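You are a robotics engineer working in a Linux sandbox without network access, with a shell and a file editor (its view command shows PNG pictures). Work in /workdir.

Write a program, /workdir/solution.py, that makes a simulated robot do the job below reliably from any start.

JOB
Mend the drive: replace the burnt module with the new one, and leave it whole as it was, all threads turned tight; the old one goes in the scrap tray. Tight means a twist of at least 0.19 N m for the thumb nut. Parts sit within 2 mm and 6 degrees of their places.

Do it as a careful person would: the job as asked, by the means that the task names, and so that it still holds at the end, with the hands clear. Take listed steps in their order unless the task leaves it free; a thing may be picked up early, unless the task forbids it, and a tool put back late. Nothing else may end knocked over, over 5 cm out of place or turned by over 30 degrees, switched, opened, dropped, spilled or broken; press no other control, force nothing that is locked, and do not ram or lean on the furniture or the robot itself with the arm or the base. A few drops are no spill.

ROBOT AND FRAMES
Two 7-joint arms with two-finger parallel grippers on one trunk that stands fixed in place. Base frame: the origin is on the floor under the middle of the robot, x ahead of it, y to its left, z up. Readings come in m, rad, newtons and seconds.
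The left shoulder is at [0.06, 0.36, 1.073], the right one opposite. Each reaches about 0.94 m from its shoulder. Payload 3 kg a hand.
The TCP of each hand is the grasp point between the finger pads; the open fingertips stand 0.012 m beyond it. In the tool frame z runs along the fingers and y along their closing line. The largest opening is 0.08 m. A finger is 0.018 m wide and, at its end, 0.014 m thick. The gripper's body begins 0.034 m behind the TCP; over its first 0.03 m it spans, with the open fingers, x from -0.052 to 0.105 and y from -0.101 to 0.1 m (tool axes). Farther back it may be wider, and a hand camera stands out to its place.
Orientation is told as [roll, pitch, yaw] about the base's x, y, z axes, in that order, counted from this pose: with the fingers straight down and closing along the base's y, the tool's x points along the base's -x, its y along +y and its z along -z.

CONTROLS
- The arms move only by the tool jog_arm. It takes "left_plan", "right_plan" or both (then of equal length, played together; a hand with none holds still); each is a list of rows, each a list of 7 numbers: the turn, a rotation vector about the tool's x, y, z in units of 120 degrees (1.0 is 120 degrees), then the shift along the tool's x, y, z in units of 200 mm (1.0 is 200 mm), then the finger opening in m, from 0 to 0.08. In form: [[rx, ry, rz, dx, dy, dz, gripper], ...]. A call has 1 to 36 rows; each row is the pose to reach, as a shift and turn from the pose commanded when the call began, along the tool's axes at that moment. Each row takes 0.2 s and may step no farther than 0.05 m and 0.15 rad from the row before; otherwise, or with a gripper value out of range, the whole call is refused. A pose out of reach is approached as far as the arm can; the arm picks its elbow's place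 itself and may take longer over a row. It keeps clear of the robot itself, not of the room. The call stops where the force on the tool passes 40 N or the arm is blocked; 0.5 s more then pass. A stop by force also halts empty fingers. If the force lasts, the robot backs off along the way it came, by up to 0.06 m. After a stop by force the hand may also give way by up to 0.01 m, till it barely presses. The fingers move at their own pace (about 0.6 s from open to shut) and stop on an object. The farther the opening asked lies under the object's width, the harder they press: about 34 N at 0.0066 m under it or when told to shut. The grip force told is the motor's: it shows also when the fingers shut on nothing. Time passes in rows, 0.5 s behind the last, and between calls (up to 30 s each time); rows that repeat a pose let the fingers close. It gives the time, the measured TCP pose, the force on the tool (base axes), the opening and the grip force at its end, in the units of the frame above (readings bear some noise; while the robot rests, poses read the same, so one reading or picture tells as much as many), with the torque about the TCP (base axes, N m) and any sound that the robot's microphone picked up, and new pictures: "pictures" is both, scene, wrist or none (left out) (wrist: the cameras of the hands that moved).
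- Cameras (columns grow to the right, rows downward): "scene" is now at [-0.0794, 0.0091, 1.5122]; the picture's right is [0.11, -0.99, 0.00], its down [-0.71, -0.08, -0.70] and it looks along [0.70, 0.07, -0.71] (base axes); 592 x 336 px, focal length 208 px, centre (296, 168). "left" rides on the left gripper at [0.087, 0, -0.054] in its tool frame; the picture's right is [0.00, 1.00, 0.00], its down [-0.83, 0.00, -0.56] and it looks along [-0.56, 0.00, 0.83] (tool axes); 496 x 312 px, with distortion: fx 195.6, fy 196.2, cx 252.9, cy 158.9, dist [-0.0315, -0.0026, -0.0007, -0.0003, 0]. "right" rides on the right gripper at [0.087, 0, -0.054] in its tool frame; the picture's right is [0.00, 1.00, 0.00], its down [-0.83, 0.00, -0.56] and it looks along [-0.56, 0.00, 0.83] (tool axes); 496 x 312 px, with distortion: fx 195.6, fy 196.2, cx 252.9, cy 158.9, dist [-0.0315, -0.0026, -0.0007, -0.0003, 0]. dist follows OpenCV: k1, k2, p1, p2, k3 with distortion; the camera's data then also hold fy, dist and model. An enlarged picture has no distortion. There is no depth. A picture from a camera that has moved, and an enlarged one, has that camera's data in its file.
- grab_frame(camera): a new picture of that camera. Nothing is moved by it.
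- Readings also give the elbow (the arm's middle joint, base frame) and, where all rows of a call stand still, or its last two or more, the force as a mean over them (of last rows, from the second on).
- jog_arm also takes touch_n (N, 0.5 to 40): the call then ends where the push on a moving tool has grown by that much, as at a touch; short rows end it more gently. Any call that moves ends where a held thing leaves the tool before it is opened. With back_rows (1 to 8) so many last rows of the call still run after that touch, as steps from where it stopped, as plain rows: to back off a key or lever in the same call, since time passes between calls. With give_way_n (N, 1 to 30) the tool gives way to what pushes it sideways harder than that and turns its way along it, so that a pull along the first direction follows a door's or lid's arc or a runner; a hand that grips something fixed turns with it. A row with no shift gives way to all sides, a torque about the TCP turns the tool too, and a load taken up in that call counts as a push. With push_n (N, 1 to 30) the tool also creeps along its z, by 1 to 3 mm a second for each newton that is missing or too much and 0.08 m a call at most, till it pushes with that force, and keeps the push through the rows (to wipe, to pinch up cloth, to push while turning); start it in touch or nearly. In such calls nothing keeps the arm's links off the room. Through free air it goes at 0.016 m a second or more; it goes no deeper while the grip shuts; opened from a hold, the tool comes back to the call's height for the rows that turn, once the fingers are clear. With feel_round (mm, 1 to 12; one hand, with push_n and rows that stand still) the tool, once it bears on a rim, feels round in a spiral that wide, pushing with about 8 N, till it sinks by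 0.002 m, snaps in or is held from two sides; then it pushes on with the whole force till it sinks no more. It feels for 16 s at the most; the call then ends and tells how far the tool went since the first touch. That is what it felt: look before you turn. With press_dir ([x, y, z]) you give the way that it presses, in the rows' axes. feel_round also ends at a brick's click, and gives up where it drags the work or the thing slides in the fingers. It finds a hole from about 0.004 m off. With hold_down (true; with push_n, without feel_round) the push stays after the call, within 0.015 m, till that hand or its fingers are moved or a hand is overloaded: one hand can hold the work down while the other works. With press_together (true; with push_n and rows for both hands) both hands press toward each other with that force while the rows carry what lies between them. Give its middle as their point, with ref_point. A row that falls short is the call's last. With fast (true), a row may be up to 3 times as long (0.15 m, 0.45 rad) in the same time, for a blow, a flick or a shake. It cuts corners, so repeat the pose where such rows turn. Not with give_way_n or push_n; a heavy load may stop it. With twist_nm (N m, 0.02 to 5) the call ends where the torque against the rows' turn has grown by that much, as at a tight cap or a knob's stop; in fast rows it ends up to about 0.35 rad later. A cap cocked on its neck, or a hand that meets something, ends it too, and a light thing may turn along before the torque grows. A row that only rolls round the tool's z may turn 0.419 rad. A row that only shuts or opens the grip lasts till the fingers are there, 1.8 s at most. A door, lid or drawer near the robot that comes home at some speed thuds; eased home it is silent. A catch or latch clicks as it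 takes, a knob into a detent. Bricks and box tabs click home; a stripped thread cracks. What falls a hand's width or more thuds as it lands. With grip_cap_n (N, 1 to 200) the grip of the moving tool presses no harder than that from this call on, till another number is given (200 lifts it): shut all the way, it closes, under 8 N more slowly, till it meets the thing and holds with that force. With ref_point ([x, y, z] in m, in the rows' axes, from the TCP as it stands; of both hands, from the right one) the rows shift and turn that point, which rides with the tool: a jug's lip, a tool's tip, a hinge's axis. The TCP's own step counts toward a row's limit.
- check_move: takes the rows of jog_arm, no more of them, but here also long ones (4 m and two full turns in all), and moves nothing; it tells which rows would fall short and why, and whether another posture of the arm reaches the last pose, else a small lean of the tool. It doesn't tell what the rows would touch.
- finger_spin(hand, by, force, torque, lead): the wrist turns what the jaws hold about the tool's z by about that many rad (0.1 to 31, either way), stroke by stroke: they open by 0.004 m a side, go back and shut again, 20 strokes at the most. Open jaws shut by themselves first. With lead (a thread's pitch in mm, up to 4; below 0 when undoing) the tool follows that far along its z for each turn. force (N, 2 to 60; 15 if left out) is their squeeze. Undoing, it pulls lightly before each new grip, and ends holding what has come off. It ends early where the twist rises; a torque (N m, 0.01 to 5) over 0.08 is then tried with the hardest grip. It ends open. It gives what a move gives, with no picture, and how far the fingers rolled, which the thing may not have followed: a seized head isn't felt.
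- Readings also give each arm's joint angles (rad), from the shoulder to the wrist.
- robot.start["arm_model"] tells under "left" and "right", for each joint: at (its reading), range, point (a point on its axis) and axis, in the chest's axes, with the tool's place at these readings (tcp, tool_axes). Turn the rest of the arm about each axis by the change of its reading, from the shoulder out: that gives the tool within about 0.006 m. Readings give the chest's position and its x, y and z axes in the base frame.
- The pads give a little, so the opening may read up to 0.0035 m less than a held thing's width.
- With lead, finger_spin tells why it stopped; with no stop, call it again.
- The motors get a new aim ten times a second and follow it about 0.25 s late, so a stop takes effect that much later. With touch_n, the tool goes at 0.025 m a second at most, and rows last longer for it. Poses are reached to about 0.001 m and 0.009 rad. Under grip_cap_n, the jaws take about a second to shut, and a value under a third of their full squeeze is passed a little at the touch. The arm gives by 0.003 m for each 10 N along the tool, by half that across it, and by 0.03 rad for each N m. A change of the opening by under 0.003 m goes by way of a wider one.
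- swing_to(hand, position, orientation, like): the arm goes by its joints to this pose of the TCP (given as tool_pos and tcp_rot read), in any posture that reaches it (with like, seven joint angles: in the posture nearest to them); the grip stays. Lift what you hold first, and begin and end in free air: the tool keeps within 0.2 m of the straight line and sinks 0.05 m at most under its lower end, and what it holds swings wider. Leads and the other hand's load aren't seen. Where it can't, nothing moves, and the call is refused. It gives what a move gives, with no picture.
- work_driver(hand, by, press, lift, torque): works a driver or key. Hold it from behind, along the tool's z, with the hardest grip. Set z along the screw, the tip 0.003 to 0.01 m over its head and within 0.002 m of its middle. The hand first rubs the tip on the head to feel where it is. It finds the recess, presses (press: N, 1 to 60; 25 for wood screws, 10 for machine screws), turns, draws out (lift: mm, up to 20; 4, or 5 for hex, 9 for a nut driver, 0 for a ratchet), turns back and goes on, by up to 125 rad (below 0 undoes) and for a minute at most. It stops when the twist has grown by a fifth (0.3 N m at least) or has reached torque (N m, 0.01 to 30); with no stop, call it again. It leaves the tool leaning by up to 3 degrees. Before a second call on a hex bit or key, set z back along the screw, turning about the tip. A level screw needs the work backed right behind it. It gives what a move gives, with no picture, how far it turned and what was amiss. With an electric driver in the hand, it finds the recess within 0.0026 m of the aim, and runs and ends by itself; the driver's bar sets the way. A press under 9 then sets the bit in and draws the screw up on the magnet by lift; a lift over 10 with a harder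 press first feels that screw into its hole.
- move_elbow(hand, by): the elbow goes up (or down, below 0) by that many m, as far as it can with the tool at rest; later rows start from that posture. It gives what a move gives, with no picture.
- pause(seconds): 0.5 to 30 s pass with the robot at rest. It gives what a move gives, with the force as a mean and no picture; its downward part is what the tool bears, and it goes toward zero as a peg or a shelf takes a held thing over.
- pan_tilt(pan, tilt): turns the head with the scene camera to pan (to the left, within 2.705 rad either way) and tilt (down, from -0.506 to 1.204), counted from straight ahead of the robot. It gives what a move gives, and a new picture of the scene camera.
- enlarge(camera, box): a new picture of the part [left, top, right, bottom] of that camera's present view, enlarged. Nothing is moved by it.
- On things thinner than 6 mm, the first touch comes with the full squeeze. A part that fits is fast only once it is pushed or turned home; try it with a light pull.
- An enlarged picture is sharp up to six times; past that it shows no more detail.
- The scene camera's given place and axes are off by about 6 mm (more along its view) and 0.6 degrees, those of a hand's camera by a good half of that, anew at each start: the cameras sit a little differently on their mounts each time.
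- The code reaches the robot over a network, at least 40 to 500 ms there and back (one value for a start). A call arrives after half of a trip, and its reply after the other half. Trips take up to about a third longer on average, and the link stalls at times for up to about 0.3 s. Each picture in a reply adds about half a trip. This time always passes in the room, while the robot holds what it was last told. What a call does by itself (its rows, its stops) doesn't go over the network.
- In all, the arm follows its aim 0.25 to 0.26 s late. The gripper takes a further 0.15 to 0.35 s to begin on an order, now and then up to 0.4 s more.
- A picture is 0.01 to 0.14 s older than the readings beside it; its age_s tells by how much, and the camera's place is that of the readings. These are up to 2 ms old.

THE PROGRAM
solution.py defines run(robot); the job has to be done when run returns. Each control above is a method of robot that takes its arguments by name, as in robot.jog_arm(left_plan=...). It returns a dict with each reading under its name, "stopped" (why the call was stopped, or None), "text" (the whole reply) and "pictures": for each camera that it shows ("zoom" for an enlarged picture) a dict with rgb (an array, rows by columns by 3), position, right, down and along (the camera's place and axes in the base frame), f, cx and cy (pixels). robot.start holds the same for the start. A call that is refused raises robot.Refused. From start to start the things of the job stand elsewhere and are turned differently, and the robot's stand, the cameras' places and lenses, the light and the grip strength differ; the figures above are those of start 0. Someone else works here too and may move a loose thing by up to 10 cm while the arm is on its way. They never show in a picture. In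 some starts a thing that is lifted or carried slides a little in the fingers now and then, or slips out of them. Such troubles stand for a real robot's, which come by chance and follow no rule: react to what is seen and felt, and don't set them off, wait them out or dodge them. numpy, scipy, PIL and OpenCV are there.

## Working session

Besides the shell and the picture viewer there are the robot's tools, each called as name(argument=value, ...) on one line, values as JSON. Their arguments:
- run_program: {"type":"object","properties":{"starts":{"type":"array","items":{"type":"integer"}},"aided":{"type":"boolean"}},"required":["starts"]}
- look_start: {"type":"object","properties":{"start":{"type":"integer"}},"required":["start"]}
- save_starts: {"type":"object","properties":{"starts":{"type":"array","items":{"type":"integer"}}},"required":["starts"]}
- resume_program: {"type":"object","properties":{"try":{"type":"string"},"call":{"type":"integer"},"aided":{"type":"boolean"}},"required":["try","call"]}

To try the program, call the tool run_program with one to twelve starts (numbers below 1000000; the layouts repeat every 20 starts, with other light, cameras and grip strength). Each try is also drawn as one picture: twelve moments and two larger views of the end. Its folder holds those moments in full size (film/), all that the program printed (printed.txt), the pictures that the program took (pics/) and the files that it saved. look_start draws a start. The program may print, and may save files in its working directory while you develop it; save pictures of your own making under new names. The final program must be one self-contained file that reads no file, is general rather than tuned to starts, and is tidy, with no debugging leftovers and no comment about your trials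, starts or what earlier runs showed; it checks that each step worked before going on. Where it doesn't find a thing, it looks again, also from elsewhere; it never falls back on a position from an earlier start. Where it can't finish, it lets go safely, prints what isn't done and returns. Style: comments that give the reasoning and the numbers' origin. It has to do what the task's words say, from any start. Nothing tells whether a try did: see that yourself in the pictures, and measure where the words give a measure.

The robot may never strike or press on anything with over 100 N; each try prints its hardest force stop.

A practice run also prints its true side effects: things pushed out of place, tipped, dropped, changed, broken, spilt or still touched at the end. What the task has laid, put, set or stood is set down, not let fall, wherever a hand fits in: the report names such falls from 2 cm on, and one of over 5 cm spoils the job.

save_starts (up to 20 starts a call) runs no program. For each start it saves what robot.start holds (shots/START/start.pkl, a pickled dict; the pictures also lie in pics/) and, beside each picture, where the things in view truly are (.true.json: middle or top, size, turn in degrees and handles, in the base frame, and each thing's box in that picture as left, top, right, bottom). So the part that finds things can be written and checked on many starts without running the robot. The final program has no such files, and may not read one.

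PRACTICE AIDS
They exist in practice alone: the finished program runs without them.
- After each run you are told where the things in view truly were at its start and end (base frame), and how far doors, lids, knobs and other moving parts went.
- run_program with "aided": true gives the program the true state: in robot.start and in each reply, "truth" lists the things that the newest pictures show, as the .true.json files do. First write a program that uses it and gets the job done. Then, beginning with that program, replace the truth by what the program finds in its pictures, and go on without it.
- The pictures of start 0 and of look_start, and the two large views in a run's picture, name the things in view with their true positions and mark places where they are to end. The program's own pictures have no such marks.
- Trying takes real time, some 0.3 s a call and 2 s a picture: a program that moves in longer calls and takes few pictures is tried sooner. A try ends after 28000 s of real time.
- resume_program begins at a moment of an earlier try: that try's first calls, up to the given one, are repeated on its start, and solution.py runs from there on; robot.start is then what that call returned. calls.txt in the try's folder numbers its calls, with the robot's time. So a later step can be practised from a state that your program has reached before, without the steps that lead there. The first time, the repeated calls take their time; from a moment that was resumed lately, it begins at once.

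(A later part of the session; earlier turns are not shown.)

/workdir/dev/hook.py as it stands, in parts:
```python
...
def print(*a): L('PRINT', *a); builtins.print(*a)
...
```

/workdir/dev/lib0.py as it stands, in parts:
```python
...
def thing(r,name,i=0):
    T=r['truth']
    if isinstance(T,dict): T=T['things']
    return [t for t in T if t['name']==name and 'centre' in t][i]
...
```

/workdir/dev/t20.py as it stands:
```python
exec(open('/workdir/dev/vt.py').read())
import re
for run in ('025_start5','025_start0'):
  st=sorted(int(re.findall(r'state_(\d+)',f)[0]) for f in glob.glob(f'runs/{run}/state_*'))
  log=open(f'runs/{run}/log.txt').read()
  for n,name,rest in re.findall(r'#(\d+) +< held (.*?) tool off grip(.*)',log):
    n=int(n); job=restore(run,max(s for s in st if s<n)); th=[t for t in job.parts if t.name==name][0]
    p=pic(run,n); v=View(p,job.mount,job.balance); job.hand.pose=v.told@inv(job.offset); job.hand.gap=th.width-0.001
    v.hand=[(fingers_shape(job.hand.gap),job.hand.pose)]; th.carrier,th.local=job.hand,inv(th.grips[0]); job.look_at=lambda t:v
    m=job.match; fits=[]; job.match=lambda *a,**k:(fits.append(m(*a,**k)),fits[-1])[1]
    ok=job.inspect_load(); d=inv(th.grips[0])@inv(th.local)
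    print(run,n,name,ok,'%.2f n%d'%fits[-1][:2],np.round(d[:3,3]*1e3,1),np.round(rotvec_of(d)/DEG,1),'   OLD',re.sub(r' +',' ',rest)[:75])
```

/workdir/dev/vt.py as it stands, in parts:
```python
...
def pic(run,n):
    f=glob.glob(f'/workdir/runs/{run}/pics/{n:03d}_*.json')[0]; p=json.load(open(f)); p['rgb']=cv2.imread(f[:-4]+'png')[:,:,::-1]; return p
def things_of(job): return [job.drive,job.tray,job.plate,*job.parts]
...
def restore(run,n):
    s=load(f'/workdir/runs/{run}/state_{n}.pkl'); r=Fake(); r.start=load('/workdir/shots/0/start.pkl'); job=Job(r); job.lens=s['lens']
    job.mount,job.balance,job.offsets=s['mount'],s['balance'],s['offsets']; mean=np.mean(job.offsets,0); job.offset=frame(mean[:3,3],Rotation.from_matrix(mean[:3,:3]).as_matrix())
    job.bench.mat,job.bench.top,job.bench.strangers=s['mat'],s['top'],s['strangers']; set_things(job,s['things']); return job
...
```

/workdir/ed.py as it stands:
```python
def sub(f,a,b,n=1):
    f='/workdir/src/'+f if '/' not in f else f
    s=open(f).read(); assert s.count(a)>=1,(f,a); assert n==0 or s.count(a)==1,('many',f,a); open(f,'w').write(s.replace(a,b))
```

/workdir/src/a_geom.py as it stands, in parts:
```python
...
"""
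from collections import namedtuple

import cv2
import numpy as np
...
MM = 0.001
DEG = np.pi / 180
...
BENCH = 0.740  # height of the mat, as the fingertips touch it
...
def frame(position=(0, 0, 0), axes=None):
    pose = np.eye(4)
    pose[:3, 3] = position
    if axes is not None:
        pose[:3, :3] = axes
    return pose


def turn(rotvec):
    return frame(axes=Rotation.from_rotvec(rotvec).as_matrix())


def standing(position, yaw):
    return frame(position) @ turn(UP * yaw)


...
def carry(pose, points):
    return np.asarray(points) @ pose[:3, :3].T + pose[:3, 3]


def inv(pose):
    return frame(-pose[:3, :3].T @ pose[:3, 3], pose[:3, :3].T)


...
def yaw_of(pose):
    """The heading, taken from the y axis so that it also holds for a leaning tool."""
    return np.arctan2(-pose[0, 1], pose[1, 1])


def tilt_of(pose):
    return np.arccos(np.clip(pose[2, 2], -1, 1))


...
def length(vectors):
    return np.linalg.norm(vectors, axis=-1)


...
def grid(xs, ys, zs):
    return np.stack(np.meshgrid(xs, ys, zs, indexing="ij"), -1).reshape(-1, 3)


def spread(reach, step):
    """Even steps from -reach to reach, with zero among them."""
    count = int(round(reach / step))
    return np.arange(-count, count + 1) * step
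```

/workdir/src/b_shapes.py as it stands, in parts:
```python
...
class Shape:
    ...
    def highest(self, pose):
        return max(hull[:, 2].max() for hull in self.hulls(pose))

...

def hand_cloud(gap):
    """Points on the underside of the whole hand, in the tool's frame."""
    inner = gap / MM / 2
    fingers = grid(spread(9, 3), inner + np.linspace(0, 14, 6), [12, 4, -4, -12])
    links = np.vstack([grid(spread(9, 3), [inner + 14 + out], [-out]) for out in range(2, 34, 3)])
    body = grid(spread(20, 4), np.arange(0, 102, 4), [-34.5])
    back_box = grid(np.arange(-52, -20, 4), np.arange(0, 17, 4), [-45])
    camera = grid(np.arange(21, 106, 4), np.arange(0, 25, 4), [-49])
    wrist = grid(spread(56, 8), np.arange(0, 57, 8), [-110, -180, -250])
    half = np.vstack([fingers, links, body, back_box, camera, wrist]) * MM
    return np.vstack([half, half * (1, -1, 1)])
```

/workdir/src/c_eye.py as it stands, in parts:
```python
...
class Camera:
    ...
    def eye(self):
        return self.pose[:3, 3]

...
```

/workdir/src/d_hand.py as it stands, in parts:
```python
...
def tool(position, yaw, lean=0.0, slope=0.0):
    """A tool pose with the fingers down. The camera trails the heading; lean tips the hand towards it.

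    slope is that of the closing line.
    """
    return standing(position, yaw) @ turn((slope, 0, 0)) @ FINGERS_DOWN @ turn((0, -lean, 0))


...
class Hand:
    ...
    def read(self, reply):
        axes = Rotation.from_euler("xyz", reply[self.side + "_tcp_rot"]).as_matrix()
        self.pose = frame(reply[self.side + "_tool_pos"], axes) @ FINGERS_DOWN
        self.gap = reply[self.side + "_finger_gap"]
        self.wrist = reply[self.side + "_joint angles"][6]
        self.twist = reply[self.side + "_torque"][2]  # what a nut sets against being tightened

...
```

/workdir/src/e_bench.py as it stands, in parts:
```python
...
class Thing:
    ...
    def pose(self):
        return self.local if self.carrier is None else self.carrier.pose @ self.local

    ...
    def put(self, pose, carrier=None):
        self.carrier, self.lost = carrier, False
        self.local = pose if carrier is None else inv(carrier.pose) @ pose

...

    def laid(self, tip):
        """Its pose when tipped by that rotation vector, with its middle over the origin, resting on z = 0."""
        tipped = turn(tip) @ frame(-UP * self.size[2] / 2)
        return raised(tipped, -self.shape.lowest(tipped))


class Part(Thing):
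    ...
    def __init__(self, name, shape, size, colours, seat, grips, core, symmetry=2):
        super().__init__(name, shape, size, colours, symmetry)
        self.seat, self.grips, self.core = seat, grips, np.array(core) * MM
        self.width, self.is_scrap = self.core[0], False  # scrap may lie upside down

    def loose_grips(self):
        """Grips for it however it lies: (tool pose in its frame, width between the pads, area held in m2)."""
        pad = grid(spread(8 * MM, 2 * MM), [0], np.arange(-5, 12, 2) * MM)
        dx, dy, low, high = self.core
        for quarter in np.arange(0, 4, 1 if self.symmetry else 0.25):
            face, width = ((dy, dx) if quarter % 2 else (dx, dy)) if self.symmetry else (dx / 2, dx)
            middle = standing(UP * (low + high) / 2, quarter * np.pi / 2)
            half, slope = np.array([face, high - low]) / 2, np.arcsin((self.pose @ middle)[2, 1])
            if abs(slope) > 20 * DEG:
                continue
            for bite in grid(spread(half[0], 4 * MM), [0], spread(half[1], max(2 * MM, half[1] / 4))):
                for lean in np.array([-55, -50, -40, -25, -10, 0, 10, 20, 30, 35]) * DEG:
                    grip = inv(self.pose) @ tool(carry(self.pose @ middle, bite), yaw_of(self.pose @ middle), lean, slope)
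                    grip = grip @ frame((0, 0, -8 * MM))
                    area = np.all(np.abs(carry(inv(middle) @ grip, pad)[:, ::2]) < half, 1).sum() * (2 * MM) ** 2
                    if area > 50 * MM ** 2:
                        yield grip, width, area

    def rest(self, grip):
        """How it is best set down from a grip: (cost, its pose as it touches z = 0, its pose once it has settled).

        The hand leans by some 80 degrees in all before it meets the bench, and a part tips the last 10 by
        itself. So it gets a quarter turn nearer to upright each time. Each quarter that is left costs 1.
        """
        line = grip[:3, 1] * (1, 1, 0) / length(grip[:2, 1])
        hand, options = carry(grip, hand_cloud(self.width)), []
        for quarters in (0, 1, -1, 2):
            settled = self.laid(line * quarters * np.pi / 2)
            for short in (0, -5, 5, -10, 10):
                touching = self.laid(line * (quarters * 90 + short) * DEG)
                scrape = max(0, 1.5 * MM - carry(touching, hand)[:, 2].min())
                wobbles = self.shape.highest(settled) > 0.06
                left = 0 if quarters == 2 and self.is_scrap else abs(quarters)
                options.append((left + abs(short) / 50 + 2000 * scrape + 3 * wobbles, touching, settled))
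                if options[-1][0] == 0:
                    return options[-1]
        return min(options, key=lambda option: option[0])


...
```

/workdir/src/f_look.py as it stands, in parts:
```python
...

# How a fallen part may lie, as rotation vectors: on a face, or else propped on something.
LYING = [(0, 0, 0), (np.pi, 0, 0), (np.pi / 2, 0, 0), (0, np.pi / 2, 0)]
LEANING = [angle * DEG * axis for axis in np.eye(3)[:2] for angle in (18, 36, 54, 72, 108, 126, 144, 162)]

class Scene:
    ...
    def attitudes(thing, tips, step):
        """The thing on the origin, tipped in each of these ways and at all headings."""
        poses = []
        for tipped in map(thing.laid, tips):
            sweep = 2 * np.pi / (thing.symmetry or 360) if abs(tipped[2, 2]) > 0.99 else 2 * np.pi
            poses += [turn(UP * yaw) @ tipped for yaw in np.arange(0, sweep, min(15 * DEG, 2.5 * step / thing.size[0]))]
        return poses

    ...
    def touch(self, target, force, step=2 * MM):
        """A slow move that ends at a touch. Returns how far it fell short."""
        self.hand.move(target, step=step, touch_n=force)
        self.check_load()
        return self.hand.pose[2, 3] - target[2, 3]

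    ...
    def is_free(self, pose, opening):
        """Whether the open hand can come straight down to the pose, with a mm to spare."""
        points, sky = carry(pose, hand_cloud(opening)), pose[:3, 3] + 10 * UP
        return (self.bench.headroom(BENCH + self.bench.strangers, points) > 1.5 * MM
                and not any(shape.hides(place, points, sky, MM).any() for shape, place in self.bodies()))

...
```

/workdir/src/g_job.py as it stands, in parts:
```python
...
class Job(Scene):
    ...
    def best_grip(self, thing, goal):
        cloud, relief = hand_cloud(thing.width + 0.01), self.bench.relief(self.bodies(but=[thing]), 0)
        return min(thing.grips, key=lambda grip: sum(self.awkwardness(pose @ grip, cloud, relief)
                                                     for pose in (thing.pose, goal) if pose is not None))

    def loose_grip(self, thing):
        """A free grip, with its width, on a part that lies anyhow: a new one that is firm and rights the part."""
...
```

```bash
cd /workdir; ls runs/025_start5/pics | tr '\n' ' '; echo;  ls runs/025_start0/pics | grep png | tr '\n' ' '
```

```text
000_left.json 000_left.png 000_right.json 000_right.png 000_scene.json 000_scene.png 003_left.json 003_left.png 004_left.json 004_left.png 007_left.json 007_left.png 010_zoom.json 010_zoom.png 012_zoom.json 012_zoom.png 015_zoom.json 015_zoom.png 018_zoom.json 018_zoom.png 063_zoom.json 063_zoom.png 066_zoom.json 066_zoom.png 073_zoom.json 073_zoom.png 111_zoom.json 111_zoom.png 114_zoom.json 114_zoom.png 119_zoom.json 119_zoom.png 128_zoom.json 128_zoom.png 130_zoom.json 130_zoom.png 136_zoom.json 136_zoom.png 144_zoom.json 144_zoom.png 146_zoom.json 146_zoom.png 151_zoom.json 151_zoom.png 159_zoom.json 159_zoom.png 161_zoom.json 161_zoom.png 167_zoom.json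 167_zoom.png 177_zoom.json 177_zoom.png 179_zoom.json 179_zoom.png 180_zoom.json 180_zoom.png 184_zoom.json 184_zoom.png 188_zoom.json 188_zoom.png 193_zoom.json 193_zoom.png 200_zoom.json 200_zoom.png 203_zoom.json 203_zoom.png 204_zoom.json 204_zoom.png 210_zoom.json 210_zoom.png 212_zoom.json 212_zoom.png 220_zoom.json 220_zoom.png 222_zoom.json 222_zoom.png 224_zoom.json 224_zoom.png 225_zoom.json 225_zoom.png 229_zoom.json 229_zoom.png 230_zoom.json 230_zoom.png 232_zoom.json 232_zoom.png 233_zoom.json 233_zoom.png 237_zoom.json 237_zoom.png 238_zoom.json 238_zoom.png 245_zoom.json 245_zoom.png 250_zoom.json 250_zoom.png 257_zoom.json 257_zoom.png 259_zoom.json 259_zoom.png 261_zoom.json 261_zoom.png 262_zoom.json 262_zoom.png 266_zoom.json 266_zoom.png 267_zoom.json 267_zoom.png 271_zoom.json 271_zoom.png 272_zoom.json 272_zoom.png 276_zoom.json 276_zoom.png 277_zoom.json 277_zoom.png 282_zoom.json 282_zoom.png 287_zoom.json 287_zoom.png 295_zoom.json 295_zoom.png 297_zoom.json 297_zoom.png 299_zoom.json 299_zoom.png 300_zoom.json 300_zoom.png 303_zoom.json 303_zoom.png 304_zoom.json 304_zoom.png 307_zoom.json 307_zoom.png 308_zoom.json 308_zoom.png 314_zoom.json 314_zoom.png 320_zoom.json 320_zoom.png 327_zoom.json 327_zoom.png 329_zoom.json 329_zoom.png 331_zoom.json 331_zoom.png 337_zoom.json 337_zoom.png 343_zoom.json 343_zoom.png 345_zoom.json 345_zoom.png 347_zoom.json 347_zoom.png 348_zoom.json 348_zoom.png 351_zoom.json 351_zoom.png 352_zoom.json 352_zoom.png 355_zoom.json 355_zoom.png 356_zoom.json 356_zoom.png 363_zoom.json 363_zoom.png 368_zoom.json 368_zoom.png 377_zoom.json 377_zoom.png 379_zoom.json 379_zoom.png 381_zoom.json 381_zoom.png 
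000_left.png 000_right.png 000_scene.png 003_left.png 004_left.png 007_left.png 010_zoom.png 012_zoom.png 015_zoom.png 018_zoom.png 029_zoom.png 032_zoom.png 070_zoom.png 073_zoom.png 080_zoom.png 115_zoom.png 117_zoom.png 123_zoom.png 132_zoom.png 135_zoom.png 140_zoom.png 147_zoom.png 149_zoom.png 154_zoom.png 162_zoom.png 164_zoom.png 170_zoom.png 180_zoom.png 182_zoom.png 183_zoom.png 189_zoom.png 192_zoom.png 200_zoom.png 202_zoom.png 204_zoom.png 205_zoom.png 209_zoom.png 210_zoom.png 214_zoom.png 215_zoom.png 219_zoom.png 220_zoom.png 230_zoom.png 232_zoom.png 240_zoom.png 242_zoom.png 243_zoom.png 254_zoom.png 256_zoom.png 265_zoom.png 267_zoom.png 268_zoom.png 278_zoom.png 280_zoom.png 290_zoom.png 292_zoom.png 293_zoom.png 304_zoom.png 306_zoom.png 316_zoom.png 319_zoom.png 320_zoom.png 326_zoom.png 331_zoom.png 336_zoom.png 341_zoom.png 345_zoom.png 349_zoom.png 355_zoom.png 357_zoom.png 365_zoom.png 367_zoom.png 368_zoom.png 374_zoom.png 379_zoom.png 384_zoom.png 390_zoom.png 395_zoom.png 399_zoom.png 403_zoom.png 408_zoom.png 412_zoom.png 421_zoom.png 444_zoom.png 458_zoom.png 
```

```bash
cd /workdir; python - <<'EOF'
s=open('dev/vt.py').read()
s=s.replace('''    f=glob.glob(f'/workdir/runs/{run}/pics/{n:03d}_*.json')[0]; p''','''    calls=[int(l.split()[0]) for l in open(f'/workdir/runs/{run}/calls.txt') if 'enlarge' in l or 'grab_frame' in l]
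    fs=[f for f in sorted(glob.glob(f'/workdir/runs/{run}/pics/*.json'),key=lambda f:int(f.split('/')[-1].split('_')[0])) if '/000_' not in f]
    f=fs[calls.index(n)-len(calls)]; p''')
open('dev/vt.py','w').write(s)
EOF
python dev/t20.py
```

```text
025_start5 47 first nut True 0.72 n77 [-0.8 -0.  -0.1] [0.  0.6 0. ]    OLD  [-0.8 0.1 0.1] [0. 0.5 0. ] ERR [-0.1 0.4 0.4] y21.4 tilt 0
025_start5 49 first nut True 0.67 n75 [-1.6  0.   0.7] [ 0.  -1.2  0. ]    OLD  [-0.1 0.1 -0.4] [0.1 1.2 0. ] ERR [-0.3 0.3 -0.3] y21.7 tilt 0
025_start5 86 second nut True 0.71 n76 [-0.4  0.   1. ] [ 0.   0.3 -0. ]    OLD  [0.2 0.1 0.7] [-0. 0.6 -0. ] ERR [0.5 1. 0.1] y22.0 tilt 0
025_start5 88 second nut True 0.62 n74 [-0.2  0.   0.8] [0.  0.5 0. ]    OLD  [-0.1 0.1 0.9] [0. 0.6 0. ] ERR [-0.3 0.5 0.5] y-22.1 tilt 1
025_start5 101 finger guard True 0.71 n468 [0.8 0.1 0. ] [-0.1  0.4 -0. ]    OLD  [0.7 0.1 0.1] [-0.1 0.4 -0. ] ERR [-0.3 0.3 0.1] y-0.4 tilt 0
025_start5 103 finger guard True 0.74 n471 [0.7 0.1 0.1] [ 0.   0.3 -0. ]    OLD  [0.6 0.1 0.2] [-0. 0.2 -0. ] ERR [ 0.2 -0.2 0.7] y-0.4 tilt 0
025_start5 115 fan True 0.67 n365 [1.6 0.2 0.3] [0.1 0.7 0. ]    OLD  [1.5 0.2 0.4] [0.1 0.6 0. ] ERR [-0.7 0.1 -1. ] y0.2 tilt 0
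025_start5 117 fan True 0.70 n360 [1.5 0.2 0.5] [-0.   0.7  0. ]    OLD  [1.4 0.2 0.5] [-0. 0.6 0. ] ERR [-0.5 -0.1 -0.3] y-0.3 tilt 1
025_start5 129 heat sink True 0.61 n429 [0.9 0.2 0.1] [ 0.2 -0.4 -0.1]    OLD  [0.7 0.2 0.5] [ 0.2 0.1 -0.1] ERR [0.3 0.7 0.7] y0.2 tilt 0
025_start5 131 heat sink True 0.61 n395 [ 1.   0.2 -0.1] [ 0.  -0.1 -0.1]    OLD  [0.7 0.2 0.4] [ 0.1 0.2 -0.1] ERR [0.1 0.9 0.6] y0.3 tilt 0
025_start5 145 burnt module True 0.78 n160 [0.5 0.2 0.6] [-0.1 -0.4 -0. ]    OLD  [3.8 0.1 1.2] [ 0. -16.4 0. ] ERR [-1. 0.1 -3.8] y0.5 tilt 0
025_start5 148 burnt module True 0.76 n157 [0.3 0.2 0.5] [-0.1 -0.3  0. ]    OLD  [2.5 0. 1.6] [ -0. -16.6 0. ] ERR [ 0.3 0.9 -3.6] y0.1 tilt 17
025_start5 152 burnt module True 0.76 n139 [0.7 0.2 0.2] [-0.1  0.   0. ]    OLD  [4. 0.1 1.8] [ 0. -23.5 0. ] ERR [-0.5 1. -5.7] y0.6 tilt 17
025_start5 155 burnt module True 0.80 n160 [0.7 0.2 0.2] [-0.1 -0.1  0. ]    OLD  [3.6 0.2 1.2] [ -0. -16.5 0. ] ERR [-0.2 0.2 -3.4] y-0.2 tilt 24
025_start5 167 burnt module True 0.75 n157 [-0.1  0.2 -0.6] [-0.  -0.3 -0.1]    OLD  [ 3.7 0.1 -0. ] [ 0.1 -17.1 -0. ] ERR [ 0.5 0.7 -3.9] y0.5 tilt 0
025_start5 170 burnt module True 0.79 n160 [-0.2  0.2 -0.6] [ 0.  -0.3 -0.1]    OLD  [3.4 0.2 0. ] [ 0.1 -17.2 -0. ] ERR [ 0.1 -0. -3.5] y0.5 tilt 17
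025_start5 185 new module True 0.68 n157 [-0.8  0.2  1.6] [0.1 0.3 0. ]    OLD  [2.8 0.1 2. ] [ -0.2 -16.4 0.1] ERR [-0. 0.6 -3.8] y-0.2 tilt 0
025_start5 187 new module True 0.81 n158 [-1.4  0.1  2.2] [-0.2 -0.5  0.1]    OLD  [-1.1 0.1 2. ] [-0.2 -0.4 0.2] ERR [-0.3 -0.4 0.2] y-0.5 tilt 16
025_start5 189 new module True 0.74 n158 [-0.5  0.1  1.8] [-0.1 -0.5  0.1]    OLD  [2.3 0.1 2.1] [ -0.2 -16.4 0.2] ERR [-0.2 0.1 -4. ] y0.4 tilt 0
025_start5 194 new module True 0.80 n138 [-1.2  0.1  2.1] [-0.2 -0.3  0.1]    OLD  [11.8 -0.1 -2.1] [ -0.6 -17.4 0.4] ERR [11.5 0.4 -5.7] y-0.2 tilt 16
025_start5 197 new module True 0.83 n139 [-1.1  0.1  2. ] [-0.2 -0.3  0.1]    OLD  [3.4 0.1 0.3] [ -0.5 -17.2 0.4] ERR [ 2.4 0.4 -5.9] y-0.4 tilt 17
025_start5 201 new module True 0.82 n155 [-1.2  0.1  2.1] [-0.2 -0.4  0.1]    OLD  [ 0.4 -0. 2.7] [ -0.3 -16.3 0.2] ERR [-1. 0.7 -3.4] y-0.4 tilt 17
025_start5 209 new module True 0.76 n156 [-1.1  0.2  2. ] [-0.1 -0.5  0.1]    OLD  [3.5 0.1 1.8] [ -0.1 -16.5 0.2] ERR [ 1.7 1.5 -3.8] y-0.1 tilt 16
025_start5 220 new module True 0.70 n160 [-0.2  0.2  0.5] [ 0.1 -0.8 -0. ]    OLD  [4.7 0.1 0.6] [ 0.1 -16.9 -0. ] ERR [ 0.4 1.3 -4.4] y0.2 tilt 0
025_start5 222 new module True 0.83 n157 [-0.2  0.1  0.4] [ 0.  -0.6  0. ]    OLD  [0.2 0.1 0.2] [ 0.1 -0.5 0. ] ERR [ 0. 0.3 -0.3] y0.3 tilt 17
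025_start5 224 new module True 0.71 n158 [ 0.8  0.1 -0.1] [ 0.1 -0.7 -0. ]    OLD  [4.3 0.1 0.7] [ 0.1 -17. 0. ] ERR [ 0.7 0.2 -3.6] y-0.5 tilt 0
025_start5 229 new module True 0.83 n156 [0.1 0.1 0.2] [ 0.  -0.5 -0. ]    OLD  [0.3 0.2 0.1] [ 0.1 -0.5 0. ] ERR [ 0.3 -0.2 0.1] y-0.4 tilt 17
025_start5 234 new module True 0.68 n156 [ 0.1  0.1 -0.5] [ 0.1  0.6 -0.1]    OLD  [14. -0. -3.8] [ -0.2 -18.1 0.1] ERR [10.2 0.5 -9.3] y-0.3 tilt 0
025_start5 238 new module True 0.83 n156 [0.1 0.1 0.2] [-0.  -0.5  0. ]    OLD  [ 7.4 0.4 -1.7] [ -0. -17.9 0.1] ERR [ 5.4 -0.3 -5.9] y0.1 tilt 17
025_start5 244 new module True 0.76 n151 [-0.2  0.2  0.4] [-0.  -0.8  0.1]    OLD  [1.9 0.4 1.3] [ 0.1 -17. 0. ] ERR [-0.5 -1.2 -3.3] y-0.1 tilt 17
025_start5 256 new module True 0.72 n139 [0.7 0.3 0.3] [ 0.  -0.4 -0. ]    OLD  [ 4.3 -0. 1. ] [ 0. -16.6 0. ] ERR [ 0.3 0.6 -4.1] y0.2 tilt 0
025_start5 258 new module True 0.84 n159 [-0.5  0.2  1. ] [-0.  -0.2 -0.1]    OLD  [-0.2 0.2 0.8] [ 0. -0.1 -0.1] ERR [-0.4 -0.2 -0.2] y0.6 tilt 17
025_start5 260 new module True 0.67 n160 [0.6 0.3 0.3] [ 0.  -0.3 -0.1]    OLD  [ 5.2 -0.1 0.6] [ 0. -16.6 -0.1] ERR [ 2.6 0.6 -4.8] y0.8 tilt 0
025_start5 264 new module True 0.83 n157 [-0.3  0.2  0.7] [-0.1 -0.1 -0.1]    OLD  [ 1.9 -0. 1.6] [ 0. -16.6 -0.1] ERR [-0.6 0.5 -4.1] y-0.1 tilt 17
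025_start5 268 new module True 0.82 n159 [-0.3  0.2  0.8] [-0.  -0.2 -0. ]    OLD  [2.4 0.1 1.4] [ 0. -16.5 -0.1] ERR [ 0.2 0.7 -4.2] y-0.0 tilt 17
025_start5 275 new module True 0.81 n160 [-0.3  0.2  0.8] [-0.  -0.1 -0. ]    OLD  [-0.3 0.1 0.7] [-0. -0.1 -0.2] ERR [-0.3 -0.2 -0.2] y0.7 tilt 16
025_start5 287 new module True 0.71 n141 [0.2 0.2 0. ] [-0.1  0.2 -0.1]    OLD  [ 6.1 -0.2 0.1] [ -0. -16.8 -0. ] ERR [ 1.8 0.5 -4.7] y1.0 tilt 0
025_start5 289 new module True 0.83 n160 [0.2 0.2 0.1] [-0.1  0.1 -0. ]    OLD  [ 3.6 -0. 0.8] [ -0. -16.7 0. ] ERR [ 0.6 0.8 -4.2] y0.9 tilt 17
025_start5 291 new module True 0.79 n159 [ 0.4  0.2 -0.1] [-0.1  0.  -0. ]    OLD  [ 0.4 0.1 -0.1] [-0.1 0.1 -0.1] ERR [ 0. 0. -0.] y0.6 tilt 17
025_start5 302 new module True 0.71 n158 [ 0.7  0.1 -0.5] [ 0.2 -0.6 -0.1]    OLD  [4.3 0. 0.3] [ 0.3 -17.1 -0.2] ERR [ 1.1 0.9 -3.9] y0.1 tilt 0
025_start5 304 new module True 0.82 n158 [-0.6  0.1  0.2] [ 0.1 -0.5 -0.1]    OLD  [-0.2 0.1 -0. ] [ 0.3 -0.4 -0.1] ERR [ 0.4 0. -0.1] y0.2 tilt 17
025_start5 306 new module True 0.71 n161 [ 0.6  0.1 -0.4] [ 0.1 -0.6 -0.1]    OLD  [3.9 0. 0.4] [ 0.3 -17.1 -0.1] ERR [-0.3 0.5 -4.1] y0.1 tilt 0
025_start5 310 new module True 0.82 n158 [-0.3  0.1 -0. ] [ 0.1 -0.4 -0.1]    OLD  [ 2.2 -0. 0.9] [ 0.3 -16.9 -0.1] ERR [-0.7 -0.1 -4.1] y0.0 tilt 17
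025_start5 314 new module True 0.82 n159 [-0.2  0.1 -0. ] [ 0.1 -0.5 -0. ]    OLD  [2.6 0. 0.7] [ 0.3 -16.9 -0.1] ERR [-0.3 0.1 -3.5] y-0.5 tilt 16
025_start5 321 new module True 0.82 n159 [-0.2  0.1 -0.1] [ 0.1 -0.3  0. ]    OLD  [-0.2 0.1 -0.1] [ 0.3 -0.3 0. ] ERR [ 0.2 -0.3 -0.2] y0.1 tilt 17
025_start5 335 new module True 0.75 n155 [0.1 0.1 0.5] [-0.1  0.1  0. ]    OLD  [ 0.2 -0. 0.4] [-0. 0. -0.] ERR [ 0.1 -0.1 -0.1] y0.3 tilt 0
025_start5 337 new module True 0.74 n140 [0.1 0.2 0.6] [-0.  -0.3  0.1]    OLD  [ 3.8 -0. 1.1] [ 0. -16.7 -0. ] ERR [-0.1 0.2 -3.5] y0.5 tilt 0
025_start5 339 new module True 0.81 n157 [0.1 0.2 0.6] [-0.  -0.3  0.1]    OLD  [0.3 0.1 0.4] [ 0. -0.3 0. ] ERR [0.5 0.5 0.5] y0.2 tilt 17
025_start0 53 first nut True 0.72 n78 [-0.5  0.2 -0. ] [0.  0.6 0. ]    OLD  [ 0.3 0.2 -0.4] [0. 1.3 0. ] ERR [-0.6 0.8 -0. ] y21.8 tilt 0
025_start0 55 first nut True 0.71 n79 [-0.3  0.2 -0.1] [ 0.   0.8 -0. ]    OLD  [ 0. 0.2 -0.2] [0. 0.9 0. ] ERR [0.2 0.3 0.6] y22.0 tilt 1
025_start0 89 second nut True 0.72 n71 [-1.4  0.1 -0. ] [0.  0.4 0. ]    OLD  [-1.4 0.1 0.1] [0. 0.4 0. ] ERR [-0.2 0.6 0.2] y21.8 tilt 0
025_start0 91 second nut True 0.67 n79 [-1.5  0.2  0. ] [ 0.   0.6 -0. ]    OLD  [-1.5 0.1 0.1] [ 0. 0.5 -0. ] ERR [0.1 0.6 0.4] y22.0 tilt 0
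025_start0 105 finger guard True 0.75 n464 [ 0.2  0.1 -0.7] [-0.1 -0.2  0.6]    OLD  [ 0.2 0. -0.7] [-0.1 -0.2 0.6] ERR [-0.3 0.2 -0.2] y-0.3 tilt 0
025_start0 107 finger guard True 0.77 n465 [ 0.3  0.1 -0.7] [-0.1 -0.2  0.6]    OLD  [ 0.2 0. -0.7] [-0.1 -0.2 0.6] ERR [0.3 0.4 0.3] y-0.2 tilt 0
025_start0 118 fan True 0.73 n382 [0.8 0.  0. ] [ 0.2  0.7 -0.1]    OLD  [0.8 0. 0. ] [ 0.1 0.6 -0.1] ERR [ 0.3 0.9 -0.2] y0.1 tilt 0
025_start0 120 fan True 0.75 n367 [0.8 0.  0. ] [ 0.2  0.6 -0.1]    OLD  [0.7 0. 0.1] [ 0.2 0.6 -0.1] ERR [-0.5 0.8 -0.1] y0.1 tilt 0
025_start0 132 heat sink True 0.69 n428 [ 0.3  0.  -0.1] [0.  0.2 0.1]    OLD  [0.3 0. 0. ] [0.2 0.4 0.1] ERR [ 0. -0.3 0.4] y0.1 tilt 0
025_start0 134 heat sink True 0.68 n424 [ 0.3  0.1 -0. ] [0.  0.3 0. ]    OLD  [0.3 0. 0. ] [0.2 0.3 0.1] ERR [-0.3 0.1 0.4] y0.0 tilt 0
025_start0 148 burnt module True 0.82 n155 [ 0.7 -0.   0.5] [ 0.1 -0.7  0. ]    OLD  [3.6 0.1 1.2] [ 0.2 -16.4 -0.1] ERR [-1.1 0.8 -3.4] y-0.0 tilt 0
025_start0 151 burnt module True 0.83 n153 [ 0.8 -0.   0.4] [ 0.1 -0.7 -0. ]    OLD  [3.3 0.1 1.4] [ 0.2 -16.5 -0.1] ERR [-0.7 0.3 -3.4] y-0.1 tilt 16
025_start0 167 new module True 0.81 n160 [-1.2 -0.   1.8] [0.1 0.  0. ]    OLD  [-1.3 -0. 1.8] [0.1 0. 0. ] ERR [0.6 0.3 0. ] y-0.4 tilt 0
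025_start0 169 new module True 0.79 n151 [-0.5 -0.   1.4] [ 0.  -0.1  0.1]    OLD  [-0.6 -0. 1.5] [ 0.1 -0.2 0.1] ERR [ 0.8 -0.3 -0.2] y-0.0 tilt 0
025_start0 171 new module True 0.80 n157 [-0.4 -0.   1.4] [ 0.1 -0.2  0. ]    OLD  [2.8 0. 1.7] [ 0.2 -16.7 0.1] ERR [-0.1 -0.5 -4.3] y-0.5 tilt 0
025_start0 175 new module True 0.85 n160 [-1.2 -0.1  1.7] [ 0.   0.1 -0.1]    OLD  [-1.3 0. 1.7] [0.2 0. 0. ] ERR [ 0.2 -0.4 0.4] y0.2 tilt 17
025_start0 180 new module True 0.80 n159 [-0.5 -0.   1.4] [ 0.  -0.2  0. ]    OLD  [2. 0.1 1.9] [ 0.2 -16.7 -0. ] ERR [ 0. 0.4 -4.3] y-0.4 tilt 0
025_start0 185 new module True 0.85 n160 [-1.3 -0.1  1.7] [ 0.   0.  -0.1]    OLD  [-1.2 0. 1.6] [ 0.2 0.1 -0. ] ERR [ 0.4 -0.3 0.1] y0.3 tilt 17
025_start0 205 heat sink True 0.71 n414 [-0.1  0.   0.4] [0.1 0.3 0. ]    OLD  [-0.1 0.1 0.5] [0.1 0.3 0. ] ERR [-0.4 0.6 0.2] y-0.2 tilt 0
025_start0 207 heat sink True 0.67 n397 [-0.   0.1  0.3] [0.1 0.3 0. ]    OLD  [-0.1 0.1 0.5] [0.2 0.4 0.1] ERR [-0.6 0.1 0.3] y-0.4 tilt 1
025_start0 228 fan True 0.75 n362 [0.  0.1 0.9] [ 0.2  0.7 -0.1]    OLD  [0. 0.1 0.9] [ 0.2 0.6 -0.1] ERR [-1. -0.4 -0.5] y0.1 tilt 0
025_start0 230 fan True 0.74 n369 [-0.1  0.1  0.9] [ 0.2  0.6 -0.1]    OLD  [0. 0.1 0.9] [ 0.3 0.7 -0.1] ERR [-0.6 -0.5 0.1] y0.0 tilt 0
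025_start0 252 finger guard True 0.78 n470 [-0.3  0.1  0.2] [0.1 0.3 0.1]    OLD  [-0.3 0.1 0.2] [0.1 0.3 0.1] ERR [-1. -0.1 -0. ] y-0.1 tilt 0
025_start0 254 finger guard True 0.75 n470 [-0.3  0.1  0.1] [0.2 0.4 0.1]    OLD  [-0.3 0.1 0.2] [0.2 0.3 0.1] ERR [-0.7 0.4 -0. ] y0.3 tilt 0
025_start0 277 first nut True 0.71 n76 [-0.   0.1  0.5] [0.  0.7 0. ]    OLD  [-0.4 0.1 0.7] [ 0. 0.4 -0. ] ERR [-0.3 0. 0. ] y-21.8 tilt 0
025_start0 280 first nut True 0.70 n75 [-0.9  0.1  1.2] [ 0.  -1.4 -0. ]    OLD  [-0.2 0.1 0.5] [ 0. 0.5 -0. ] ERR [0.3 0.1 0.5] y-21.8 tilt 0
025_start0 323 second nut True 0.67 n76 [-0.3  0.1  1.2] [ 0.  -1.3 -0. ]    OLD  [0.7 0. 0.3] [ 0. 0.8 -0. ] ERR [-0.4 -0.2 -0.2] y22.0 tilt 0
025_start0 325 second nut True 0.69 n75 [-0.3  0.1  1.2] [-0.  -1.4  0. ]    OLD  [0.8 0.1 0.2] [-0. 0.7 -0. ] ERR [-0.1 -0.1 0.1] y-22.2 tilt 0
```

```bash
cd /workdir; cat > dev/t21.py <<'EOF'
exec(open('/workdir/dev/vt.py').read())
job=restore('025_start0',137); D=job.drive.pose
def sim(name,th,pose):
    keep=(th.carrier,th.local); th.put(pose); job.tried=[]; print(name)
    for k in range(4):
        if tilt_of(th.pose)<4*DEG and job.is_free(th.pose@job.best_grip(th,None),th.width+.01): print('    regular'); break
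        t=time.time()
        try: g,w=job.loose_grip(th)
        except Trouble as e: print('   ',e); break
        G=th.pose@g; c,touch,settled=th.rest(g); area=[a for gg,ww,a in th.loose_grips() if np.allclose(gg,g)][0]
        print('    tilt %.0f: lean %.0f w %.0f area %.0f tcp z %.1f -> rest %.2f lean %.0f tilt %.0f  %.1fs'%(tilt_of(th.pose)/DEG,np.arcsin(-G[2,0])/DEG,w*1e3,area*1e6,(G[2,3]-BENCH)*1e3,c,np.arcsin(-(touch@g)[2,0])/DEG,tilt_of(settled)/DEG,time.time()-t))
        th.put(standing((.5,.3,BENCH),0.3)@settled); job.tried=[]
    th.carrier,th.local=keep
B=standing((.5,.3,BENCH),0.3)
m=job.new; n=job.nuts[0]
print('tilt sign check: lean of tool(0,0,.3)',np.arcsin(-tool((0,0,0),0,.3)[2,0]))
sim('module upside down',m,B@m.laid((np.pi,0,0)))
sim('module on side',m,B@m.laid((np.pi/2,0,0)))
sim('module on end',m,B@m.laid((0,np.pi/2,0)))
sim('module 25',m,B@m.laid((25*DEG,0,0)))
sim('nut upside down',n,B@n.laid((np.pi,0,0)))
sim('nut 40',n,B@n.laid((40*DEG,0,0)))
for l in job.layers: sim(l.name+' upside down',l,B@l.laid((np.pi,0,0)))
b=job.burnt
sim('burnt in socket',b,D@b.seat)
sim('burnt propped',b,D@frame((0,.006,.020))@b.laid((8*DEG,0,0)))
sim('burnt propped far',b,D@frame((0.003,.02,.020))@turn((0,0,.3))@b.laid((-8*DEG,0,0)))
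sim('burnt askew',b,D@frame((0.003,.0,.024))@turn((0,0,.5))@b.laid((0,0,0)))
sim('burnt on side in socket',b,D@frame((0.0,.005,.020))@b.laid((np.pi/2,0,0)))
sim('burnt upside down on board',b,D@frame((0.0,.036,.020))@turn((0,0,.2))@b.laid((np.pi,0,0)))
sim('burnt upside down in socket',b,D@frame((0.0,.0,.020))@b.laid((np.pi,0,0)))
sim('burnt by the drive',b,D@frame((0.0,.075,.0))@b.laid((0,0,0)))
sim('burnt leaning on the drive',b,D@frame((0.0,.068,.0))@b.laid((-40*DEG,0,0)))
sim('burnt in tray corner',b,job.tray.pose@frame((0.03,.023,.004))@b.laid((0,0,0)))
EOF
python dev/t21.py
```

```text
tilt sign check: lean of tool(0,0,.3) 0.3000000000000001
module upside down
    tilt 180: lean 30 w 32 area 160 tcp z 16.7 -> rest 1.00 lean -60 tilt 90  4.1s
    tilt 90: lean -55 w 32 area 164 tcp z 32.3 -> rest 0.10 lean 30 tilt 0  4.2s
    regular
module on side
    tilt 90: lean -55 w 40 area 164 tcp z 24.4 -> rest 0.10 lean 30 tilt 0  3.1s
    regular
module on end
    tilt 90: lean -55 w 32 area 164 tcp z 32.3 -> rest 0.10 lean 30 tilt 0  4.2s
    regular
module 25
    tilt 25: lean -25 w 40 area 180 tcp z 19.6 -> rest 0.00 lean 0 tilt 0  2.5s
    regular
nut upside down
    tilt 180: lean 0 w 24 area 84 tcp z 14.8 -> rest 2.00 lean 0 tilt 180  1.3s
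    tilt 180: lean 0 w 24 area 84 tcp z 14.8 -> rest 2.00 lean 0 tilt 180  1.4s
    tilt 180: lean 0 w 24 area 84 tcp z 14.8 -> rest 2.00 lean 0 tilt 180  1.4s
    tilt 180: lean 0 w 24 area 84 tcp z 14.8 -> rest 2.00 lean -0 tilt 180  1.3s
nut 40
    tilt 40: lean -25 w 24 area 124 tcp z 17.7 -> rest 0.00 lean 15 tilt 0  1.0s
    regular
heat sink upside down
    tilt 180: lean 10 w 50 area 236 tcp z 16.9 -> rest 1.00 lean -80 tilt 90  13.9s
    tilt 90: lean 35 w 50 area 160 tcp z 51.6 -> rest 0.00 lean -55 tilt 0  8.5s
    regular
fan upside down
    tilt 180: lean 10 w 50 area 152 tcp z 15.4 -> rest 1.00 lean -80 tilt 90  9.1s
    tilt 90: lean 35 w 50 area 144 tcp z 51.6 -> rest 0.10 lean -50 tilt 0  8.6s
    regular
finger guard upside down
    tilt 180: lean 10 w 50 area 68 tcp z 16.9 -> rest 1.00 lean -80 tilt 90  2.0s
    tilt 90: lean 35 w 50 area 96 tcp z 47.7 -> rest 0.10 lean -50 tilt 0  4.9s
    tilt 0: lean 0 w 50 area 108 tcp z 15.0 -> rest 0.00 lean 0 tilt 0  0.8s
    tilt 0: lean 0 w 50 area 108 tcp z 15.0 -> rest 0.00 lean 0 tilt 0  0.8s
burnt in socket
    regular
burnt propped
    tilt 8: lean -10 w 40 area 100 tcp z 39.9 -> rest 0.00 lean -18 tilt 0  12.8s
    regular
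burnt propped far
    tilt 8: lean -25 w 32 area 72 tcp z 41.5 -> rest 0.00 lean -25 tilt 0  10.2s
    regular
burnt askew
    tilt 0: lean -50 w 32 area 96 tcp z 41.3 -> rest 0.00 lean -50 tilt 0  11.3s
    regular
burnt on side in socket
    there is no room for the fingers round the burnt module
burnt upside down on board
    tilt 180: lean 10 w 40 area 188 tcp z 35.7 -> rest 0.00 lean 10 tilt 180  8.3s
    tilt 180: lean 0 w 32 area 216 tcp z 13.8 -> rest 0.00 lean 0 tilt 180  3.4s
    tilt 180: lean 0 w 32 area 216 tcp z 13.8 -> rest 0.00 lean 0 tilt 180  3.4s
    tilt 180: lean 0 w 32 area 216 tcp z 13.8 -> rest 0.00 lean 0 tilt 180  3.3s
burnt upside down in socket
    tilt 180: lean -40 w 32 area 124 tcp z 37.9 -> rest 0.00 lean -40 tilt 180  10.5s
    tilt 180: lean 0 w 32 area 216 tcp z 13.8 -> rest 0.00 lean 0 tilt 180  3.5s
    tilt 180: lean 0 w 32 area 216 tcp z 13.8 -> rest 0.00 lean 0 tilt 180  3.4s
    tilt 180: lean 0 w 32 area 216 tcp z 13.8 -> rest 0.00 lean 0 tilt 180  3.4s
burnt by the drive
    tilt 0: lean 20 w 40 area 116 tcp z 17.7 -> rest 0.00 lean 20 tilt 0  1.0s
    regular
burnt leaning on the drive
    tilt 40: lean -25 w 40 area 124 tcp z 26.8 -> rest 0.20 lean -55 tilt 0  2.3s
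    regular
burnt in tray corner
    tilt 0: lean 0 w 40 area 180 tcp z 18.2 -> rest 0.00 lean 0 tilt 0  3.3s
    regular
```

```bash
cd /workdir; cat > /tmp/e5.py <<'EOF'
from ed import sub
sub('a_geom.py','from collections import namedtuple\n','from collections import namedtuple\nfrom functools import lru_cache\n')
sub('b_shapes.py','def hand_cloud(gap):','@lru_cache(maxsize=16)\ndef hand_cloud(gap):')
sub('e_bench.py','''    def laid(self, tip):
        """Its pose when tipped by that rotation vector, with its middle over the origin, resting on z = 0."""
        tipped = turn(tip) @''','''    @lru_cache(maxsize=1000)
    def laid(self, heading, angle):
        """Its pose when tipped by angle about a level axis of its own (in degrees), resting on the origin."""
        tipped = turn(np.array([np.cos(heading * DEG), np.sin(heading * DEG), 0]) * angle * DEG) @''')
sub('e_bench.py','''            for bite in grid(spread(half[0], 4 * MM), [0], spread(half[1], max(2 * MM, half[1] / 4))):
                for lean in np.array([-55, -50, -40, -25, -10, 0, 10, 20, 30, 35]) * DEG:
                    grip = inv(self.pose) @ tool(carry(self.pose @ middle, bite), yaw_of(self.pose @ middle), lean, slope)
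                    grip = grip @ frame((0, 0, -8 * MM))
                    area = np.all(np.abs(carry(inv(middle) @ grip, pad)[:, ::2]) < half, 1).sum() * (2 * MM) ** 2
                    if area > 50 * MM ** 2:
                        yield grip, width, area''','''            for lean in np.array([-55, -50, -40, -25, -10, 0, 10, 20, 30, 35]) * DEG:
                axes = (inv(self.pose @ middle) @ tool((0, 0, 0), yaw_of(self.pose @ middle), lean, slope))[:3, :3]
                for bite in grid(spread(half[0] + 4 * MM, 4 * MM), [0], spread(half[1] + 4 * MM, 2 * MM)):
                    grip = frame(bite, axes) @ frame((0, 0, -8 * MM))
                    area = np.all(np.abs(carry(grip, pad)[:, ::2]) < half, 1).sum() * (2 * MM) ** 2
                    if area > 45 * MM ** 2:
                        yield middle @ grip, width, area''')
sub('e_bench.py','''        line = grip[:3, 1] * (1, 1, 0) / length(grip[:2, 1])
        hand, options = carry(grip, hand_cloud(self.width)), []
        for quarters in (0, 1, -1, 2):
            settled = self.laid(line * quarters * np.pi / 2)
            for short in (0, -5, 5, -10, 10):
                touching = self.laid(line * (quarters * 90 + short) * DEG)
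                scrape = max(0, 1.5 * MM - carry(touching, hand)[:, 2].min())
                wobbles = self.shape.highest(settled) > 0.06
                left = 0 if quarters == 2 and self.is_scrap else abs(quarters)
                options.append((left + abs(short) / 50 + 2000 * scrape + 3 * wobbles, touching, settled))
                if options[-1][0] == 0:
                    return options[-1]
        return min(options, key=lambda option: option[0])''','''        line, options = round(yaw_of(grip) / DEG) + 90, []  # the closing line's heading in its frame
        for quarters in (0, 1, -1, 2):
            settled = self.laid(line, 90 * quarters)
            left = 0 if quarters == 2 and self.is_scrap else abs(quarters)
            left += 3 * (np.abs(settled[2, :3]) @ self.size > 0.06)  # a layer can't stand on its lug
            for short in (0, -5, 5, -10, 10):
                touching = self.laid(line, 90 * quarters + short)
                pose = touching @ grip
                scrape = max(0, 1.2 * MM - (hand_cloud(self.width) @ pose[2, :3]).min() - pose[2, 3])
                sags = max(0, 119 * DEG - tilt_of(pose))  # beyond 60 degrees the wrist comes near the bench
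                options.append((left + abs(short) / 50 + 2000 * scrape + 20 * sags, touching, settled))
        return min(options, key=lambda option: option[0])''')
sub('f_look.py','''# How a fallen part may lie, as rotation vectors: on a face, or else propped on something.
LYING = [(0, 0, 0), (np.pi, 0, 0), (np.pi / 2, 0, 0), (0, np.pi / 2, 0)]
LEANING = [angle * DEG * axis for axis in np.eye(3)[:2] for angle in (18, 36, 54, 72, 108, 126, 144, 162)]''','''# How a fallen part may be tipped, as (axis, angle): onto a face, or else propped on something.
LYING = [(0, 0), (0, 180), (0, 90), (90, 90)]
LEANING = [(axis, angle) for axis in (0, 90) for angle in range(18, 180, 18) if angle != 90]''')
sub('f_look.py','for tipped in map(thing.laid, tips):','for tipped in (thing.laid(*tip) for tip in tips):')
sub('f_look.py','points) > 1.5 * MM\n','points) > MM\n')
EOF
python /tmp/e5.py; python - <<'EOF'
import re
s=open('/workdir/dev/t21.py').read()
s=s.replace('laid((np.pi,0,0))','laid(0,180)').replace('laid((np.pi/2,0,0))','laid(0,90)').replace('laid((0,np.pi/2,0))','laid(90,90)').replace('laid((0,0,0))','laid(0,0)')
s=re.sub(r'laid\(\((-?\d+)\*DEG,0,0\)\)',r'laid(0,\1)',s)
s=s.replace("        th.put(standing((.5","        if th.is_scrap and c<.5: break\n        th.put(standing((.5")
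open('/workdir/dev/t21.py','w').write(s)
EOF
python dev/t21.py
```

```text
tilt sign check: lean of tool(0,0,.3) 0.3000000000000001
module upside down
    tilt 180: lean 30 w 32 area 160 tcp z 16.7 -> rest 1.00 lean -60 tilt 90  0.9s
    tilt 90: lean -55 w 32 area 164 tcp z 32.3 -> rest 0.10 lean 30 tilt 0  0.8s
    regular
module on side
    tilt 90: lean -55 w 40 area 164 tcp z 24.4 -> rest 0.10 lean 30 tilt 0  0.7s
    regular
module on end
    tilt 90: lean -55 w 32 area 164 tcp z 32.3 -> rest 0.10 lean 30 tilt 0  0.8s
    regular
module 25
    tilt 25: lean -25 w 40 area 180 tcp z 19.6 -> rest 0.00 lean 0 tilt 0  0.6s
    regular
nut upside down
    tilt 180: lean 30 w 24 area 48 tcp z 17.7 -> rest 1.25 lean -50 tilt 90  1.0s
    tilt 90: lean -50 w 24 area 112 tcp z 18.0 -> rest 0.20 lean 30 tilt 0  0.3s
    regular
nut 40
    tilt 40: lean -25 w 24 area 124 tcp z 17.7 -> rest 0.00 lean 15 tilt 0  0.5s
    regular
heat sink upside down
    tilt 180: lean 30 w 50 area 208 tcp z 16.9 -> rest 1.00 lean -60 tilt 90  4.1s
    tilt 90: lean 35 w 50 area 164 tcp z 51.6 -> rest 0.00 lean -55 tilt 0  1.7s
    regular
fan upside down
    tilt 180: lean 30 w 50 area 124 tcp z 16.4 -> rest 1.00 lean -60 tilt 90  2.1s
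    tilt 90: lean 35 w 50 area 144 tcp z 51.6 -> rest 0.10 lean -50 tilt 0  1.4s
    regular
finger guard upside down
    tilt 180: lean -50 w 50 area 68 tcp z 16.1 -> rest 1.00 lean 40 tilt 90  1.0s
    tilt 90: lean -55 w 50 area 92 tcp z 49.7 -> rest 0.10 lean 30 tilt 0  1.1s
    regular
burnt in socket
    regular
burnt propped
    tilt 8: lean 0 w 40 area 56 tcp z 37.1 -> rest 0.10 lean -3 tilt 0  5.7s
burnt propped far
    tilt 8: lean -25 w 32 area 72 tcp z 41.5 -> rest 0.00 lean -25 tilt 0  4.6s
burnt askew
    tilt 0: lean -50 w 32 area 96 tcp z 41.3 -> rest 0.00 lean -50 tilt 0  4.7s
burnt on side in socket
    tilt 90: lean 20 w 40 area 56 tcp z 47.4 -> rest 0.20 lean -60 tilt 180  4.2s
burnt upside down on board
    tilt 180: lean 10 w 40 area 188 tcp z 35.7 -> rest 0.00 lean 10 tilt 180  1.7s
burnt upside down in socket
    tilt 180: lean -40 w 32 area 124 tcp z 37.9 -> rest 0.00 lean -40 tilt 180  3.3s
burnt by the drive
    tilt 0: lean 20 w 40 area 116 tcp z 17.7 -> rest 0.00 lean 20 tilt 0  0.7s
burnt leaning on the drive
    tilt 40: lean -25 w 40 area 144 tcp z 27.8 -> rest 0.20 lean -55 tilt 0  0.5s
burnt in tray corner
    tilt 0: lean 0 w 40 area 180 tcp z 18.2 -> rest 0.00 lean 0 tilt 0  1.0s
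```

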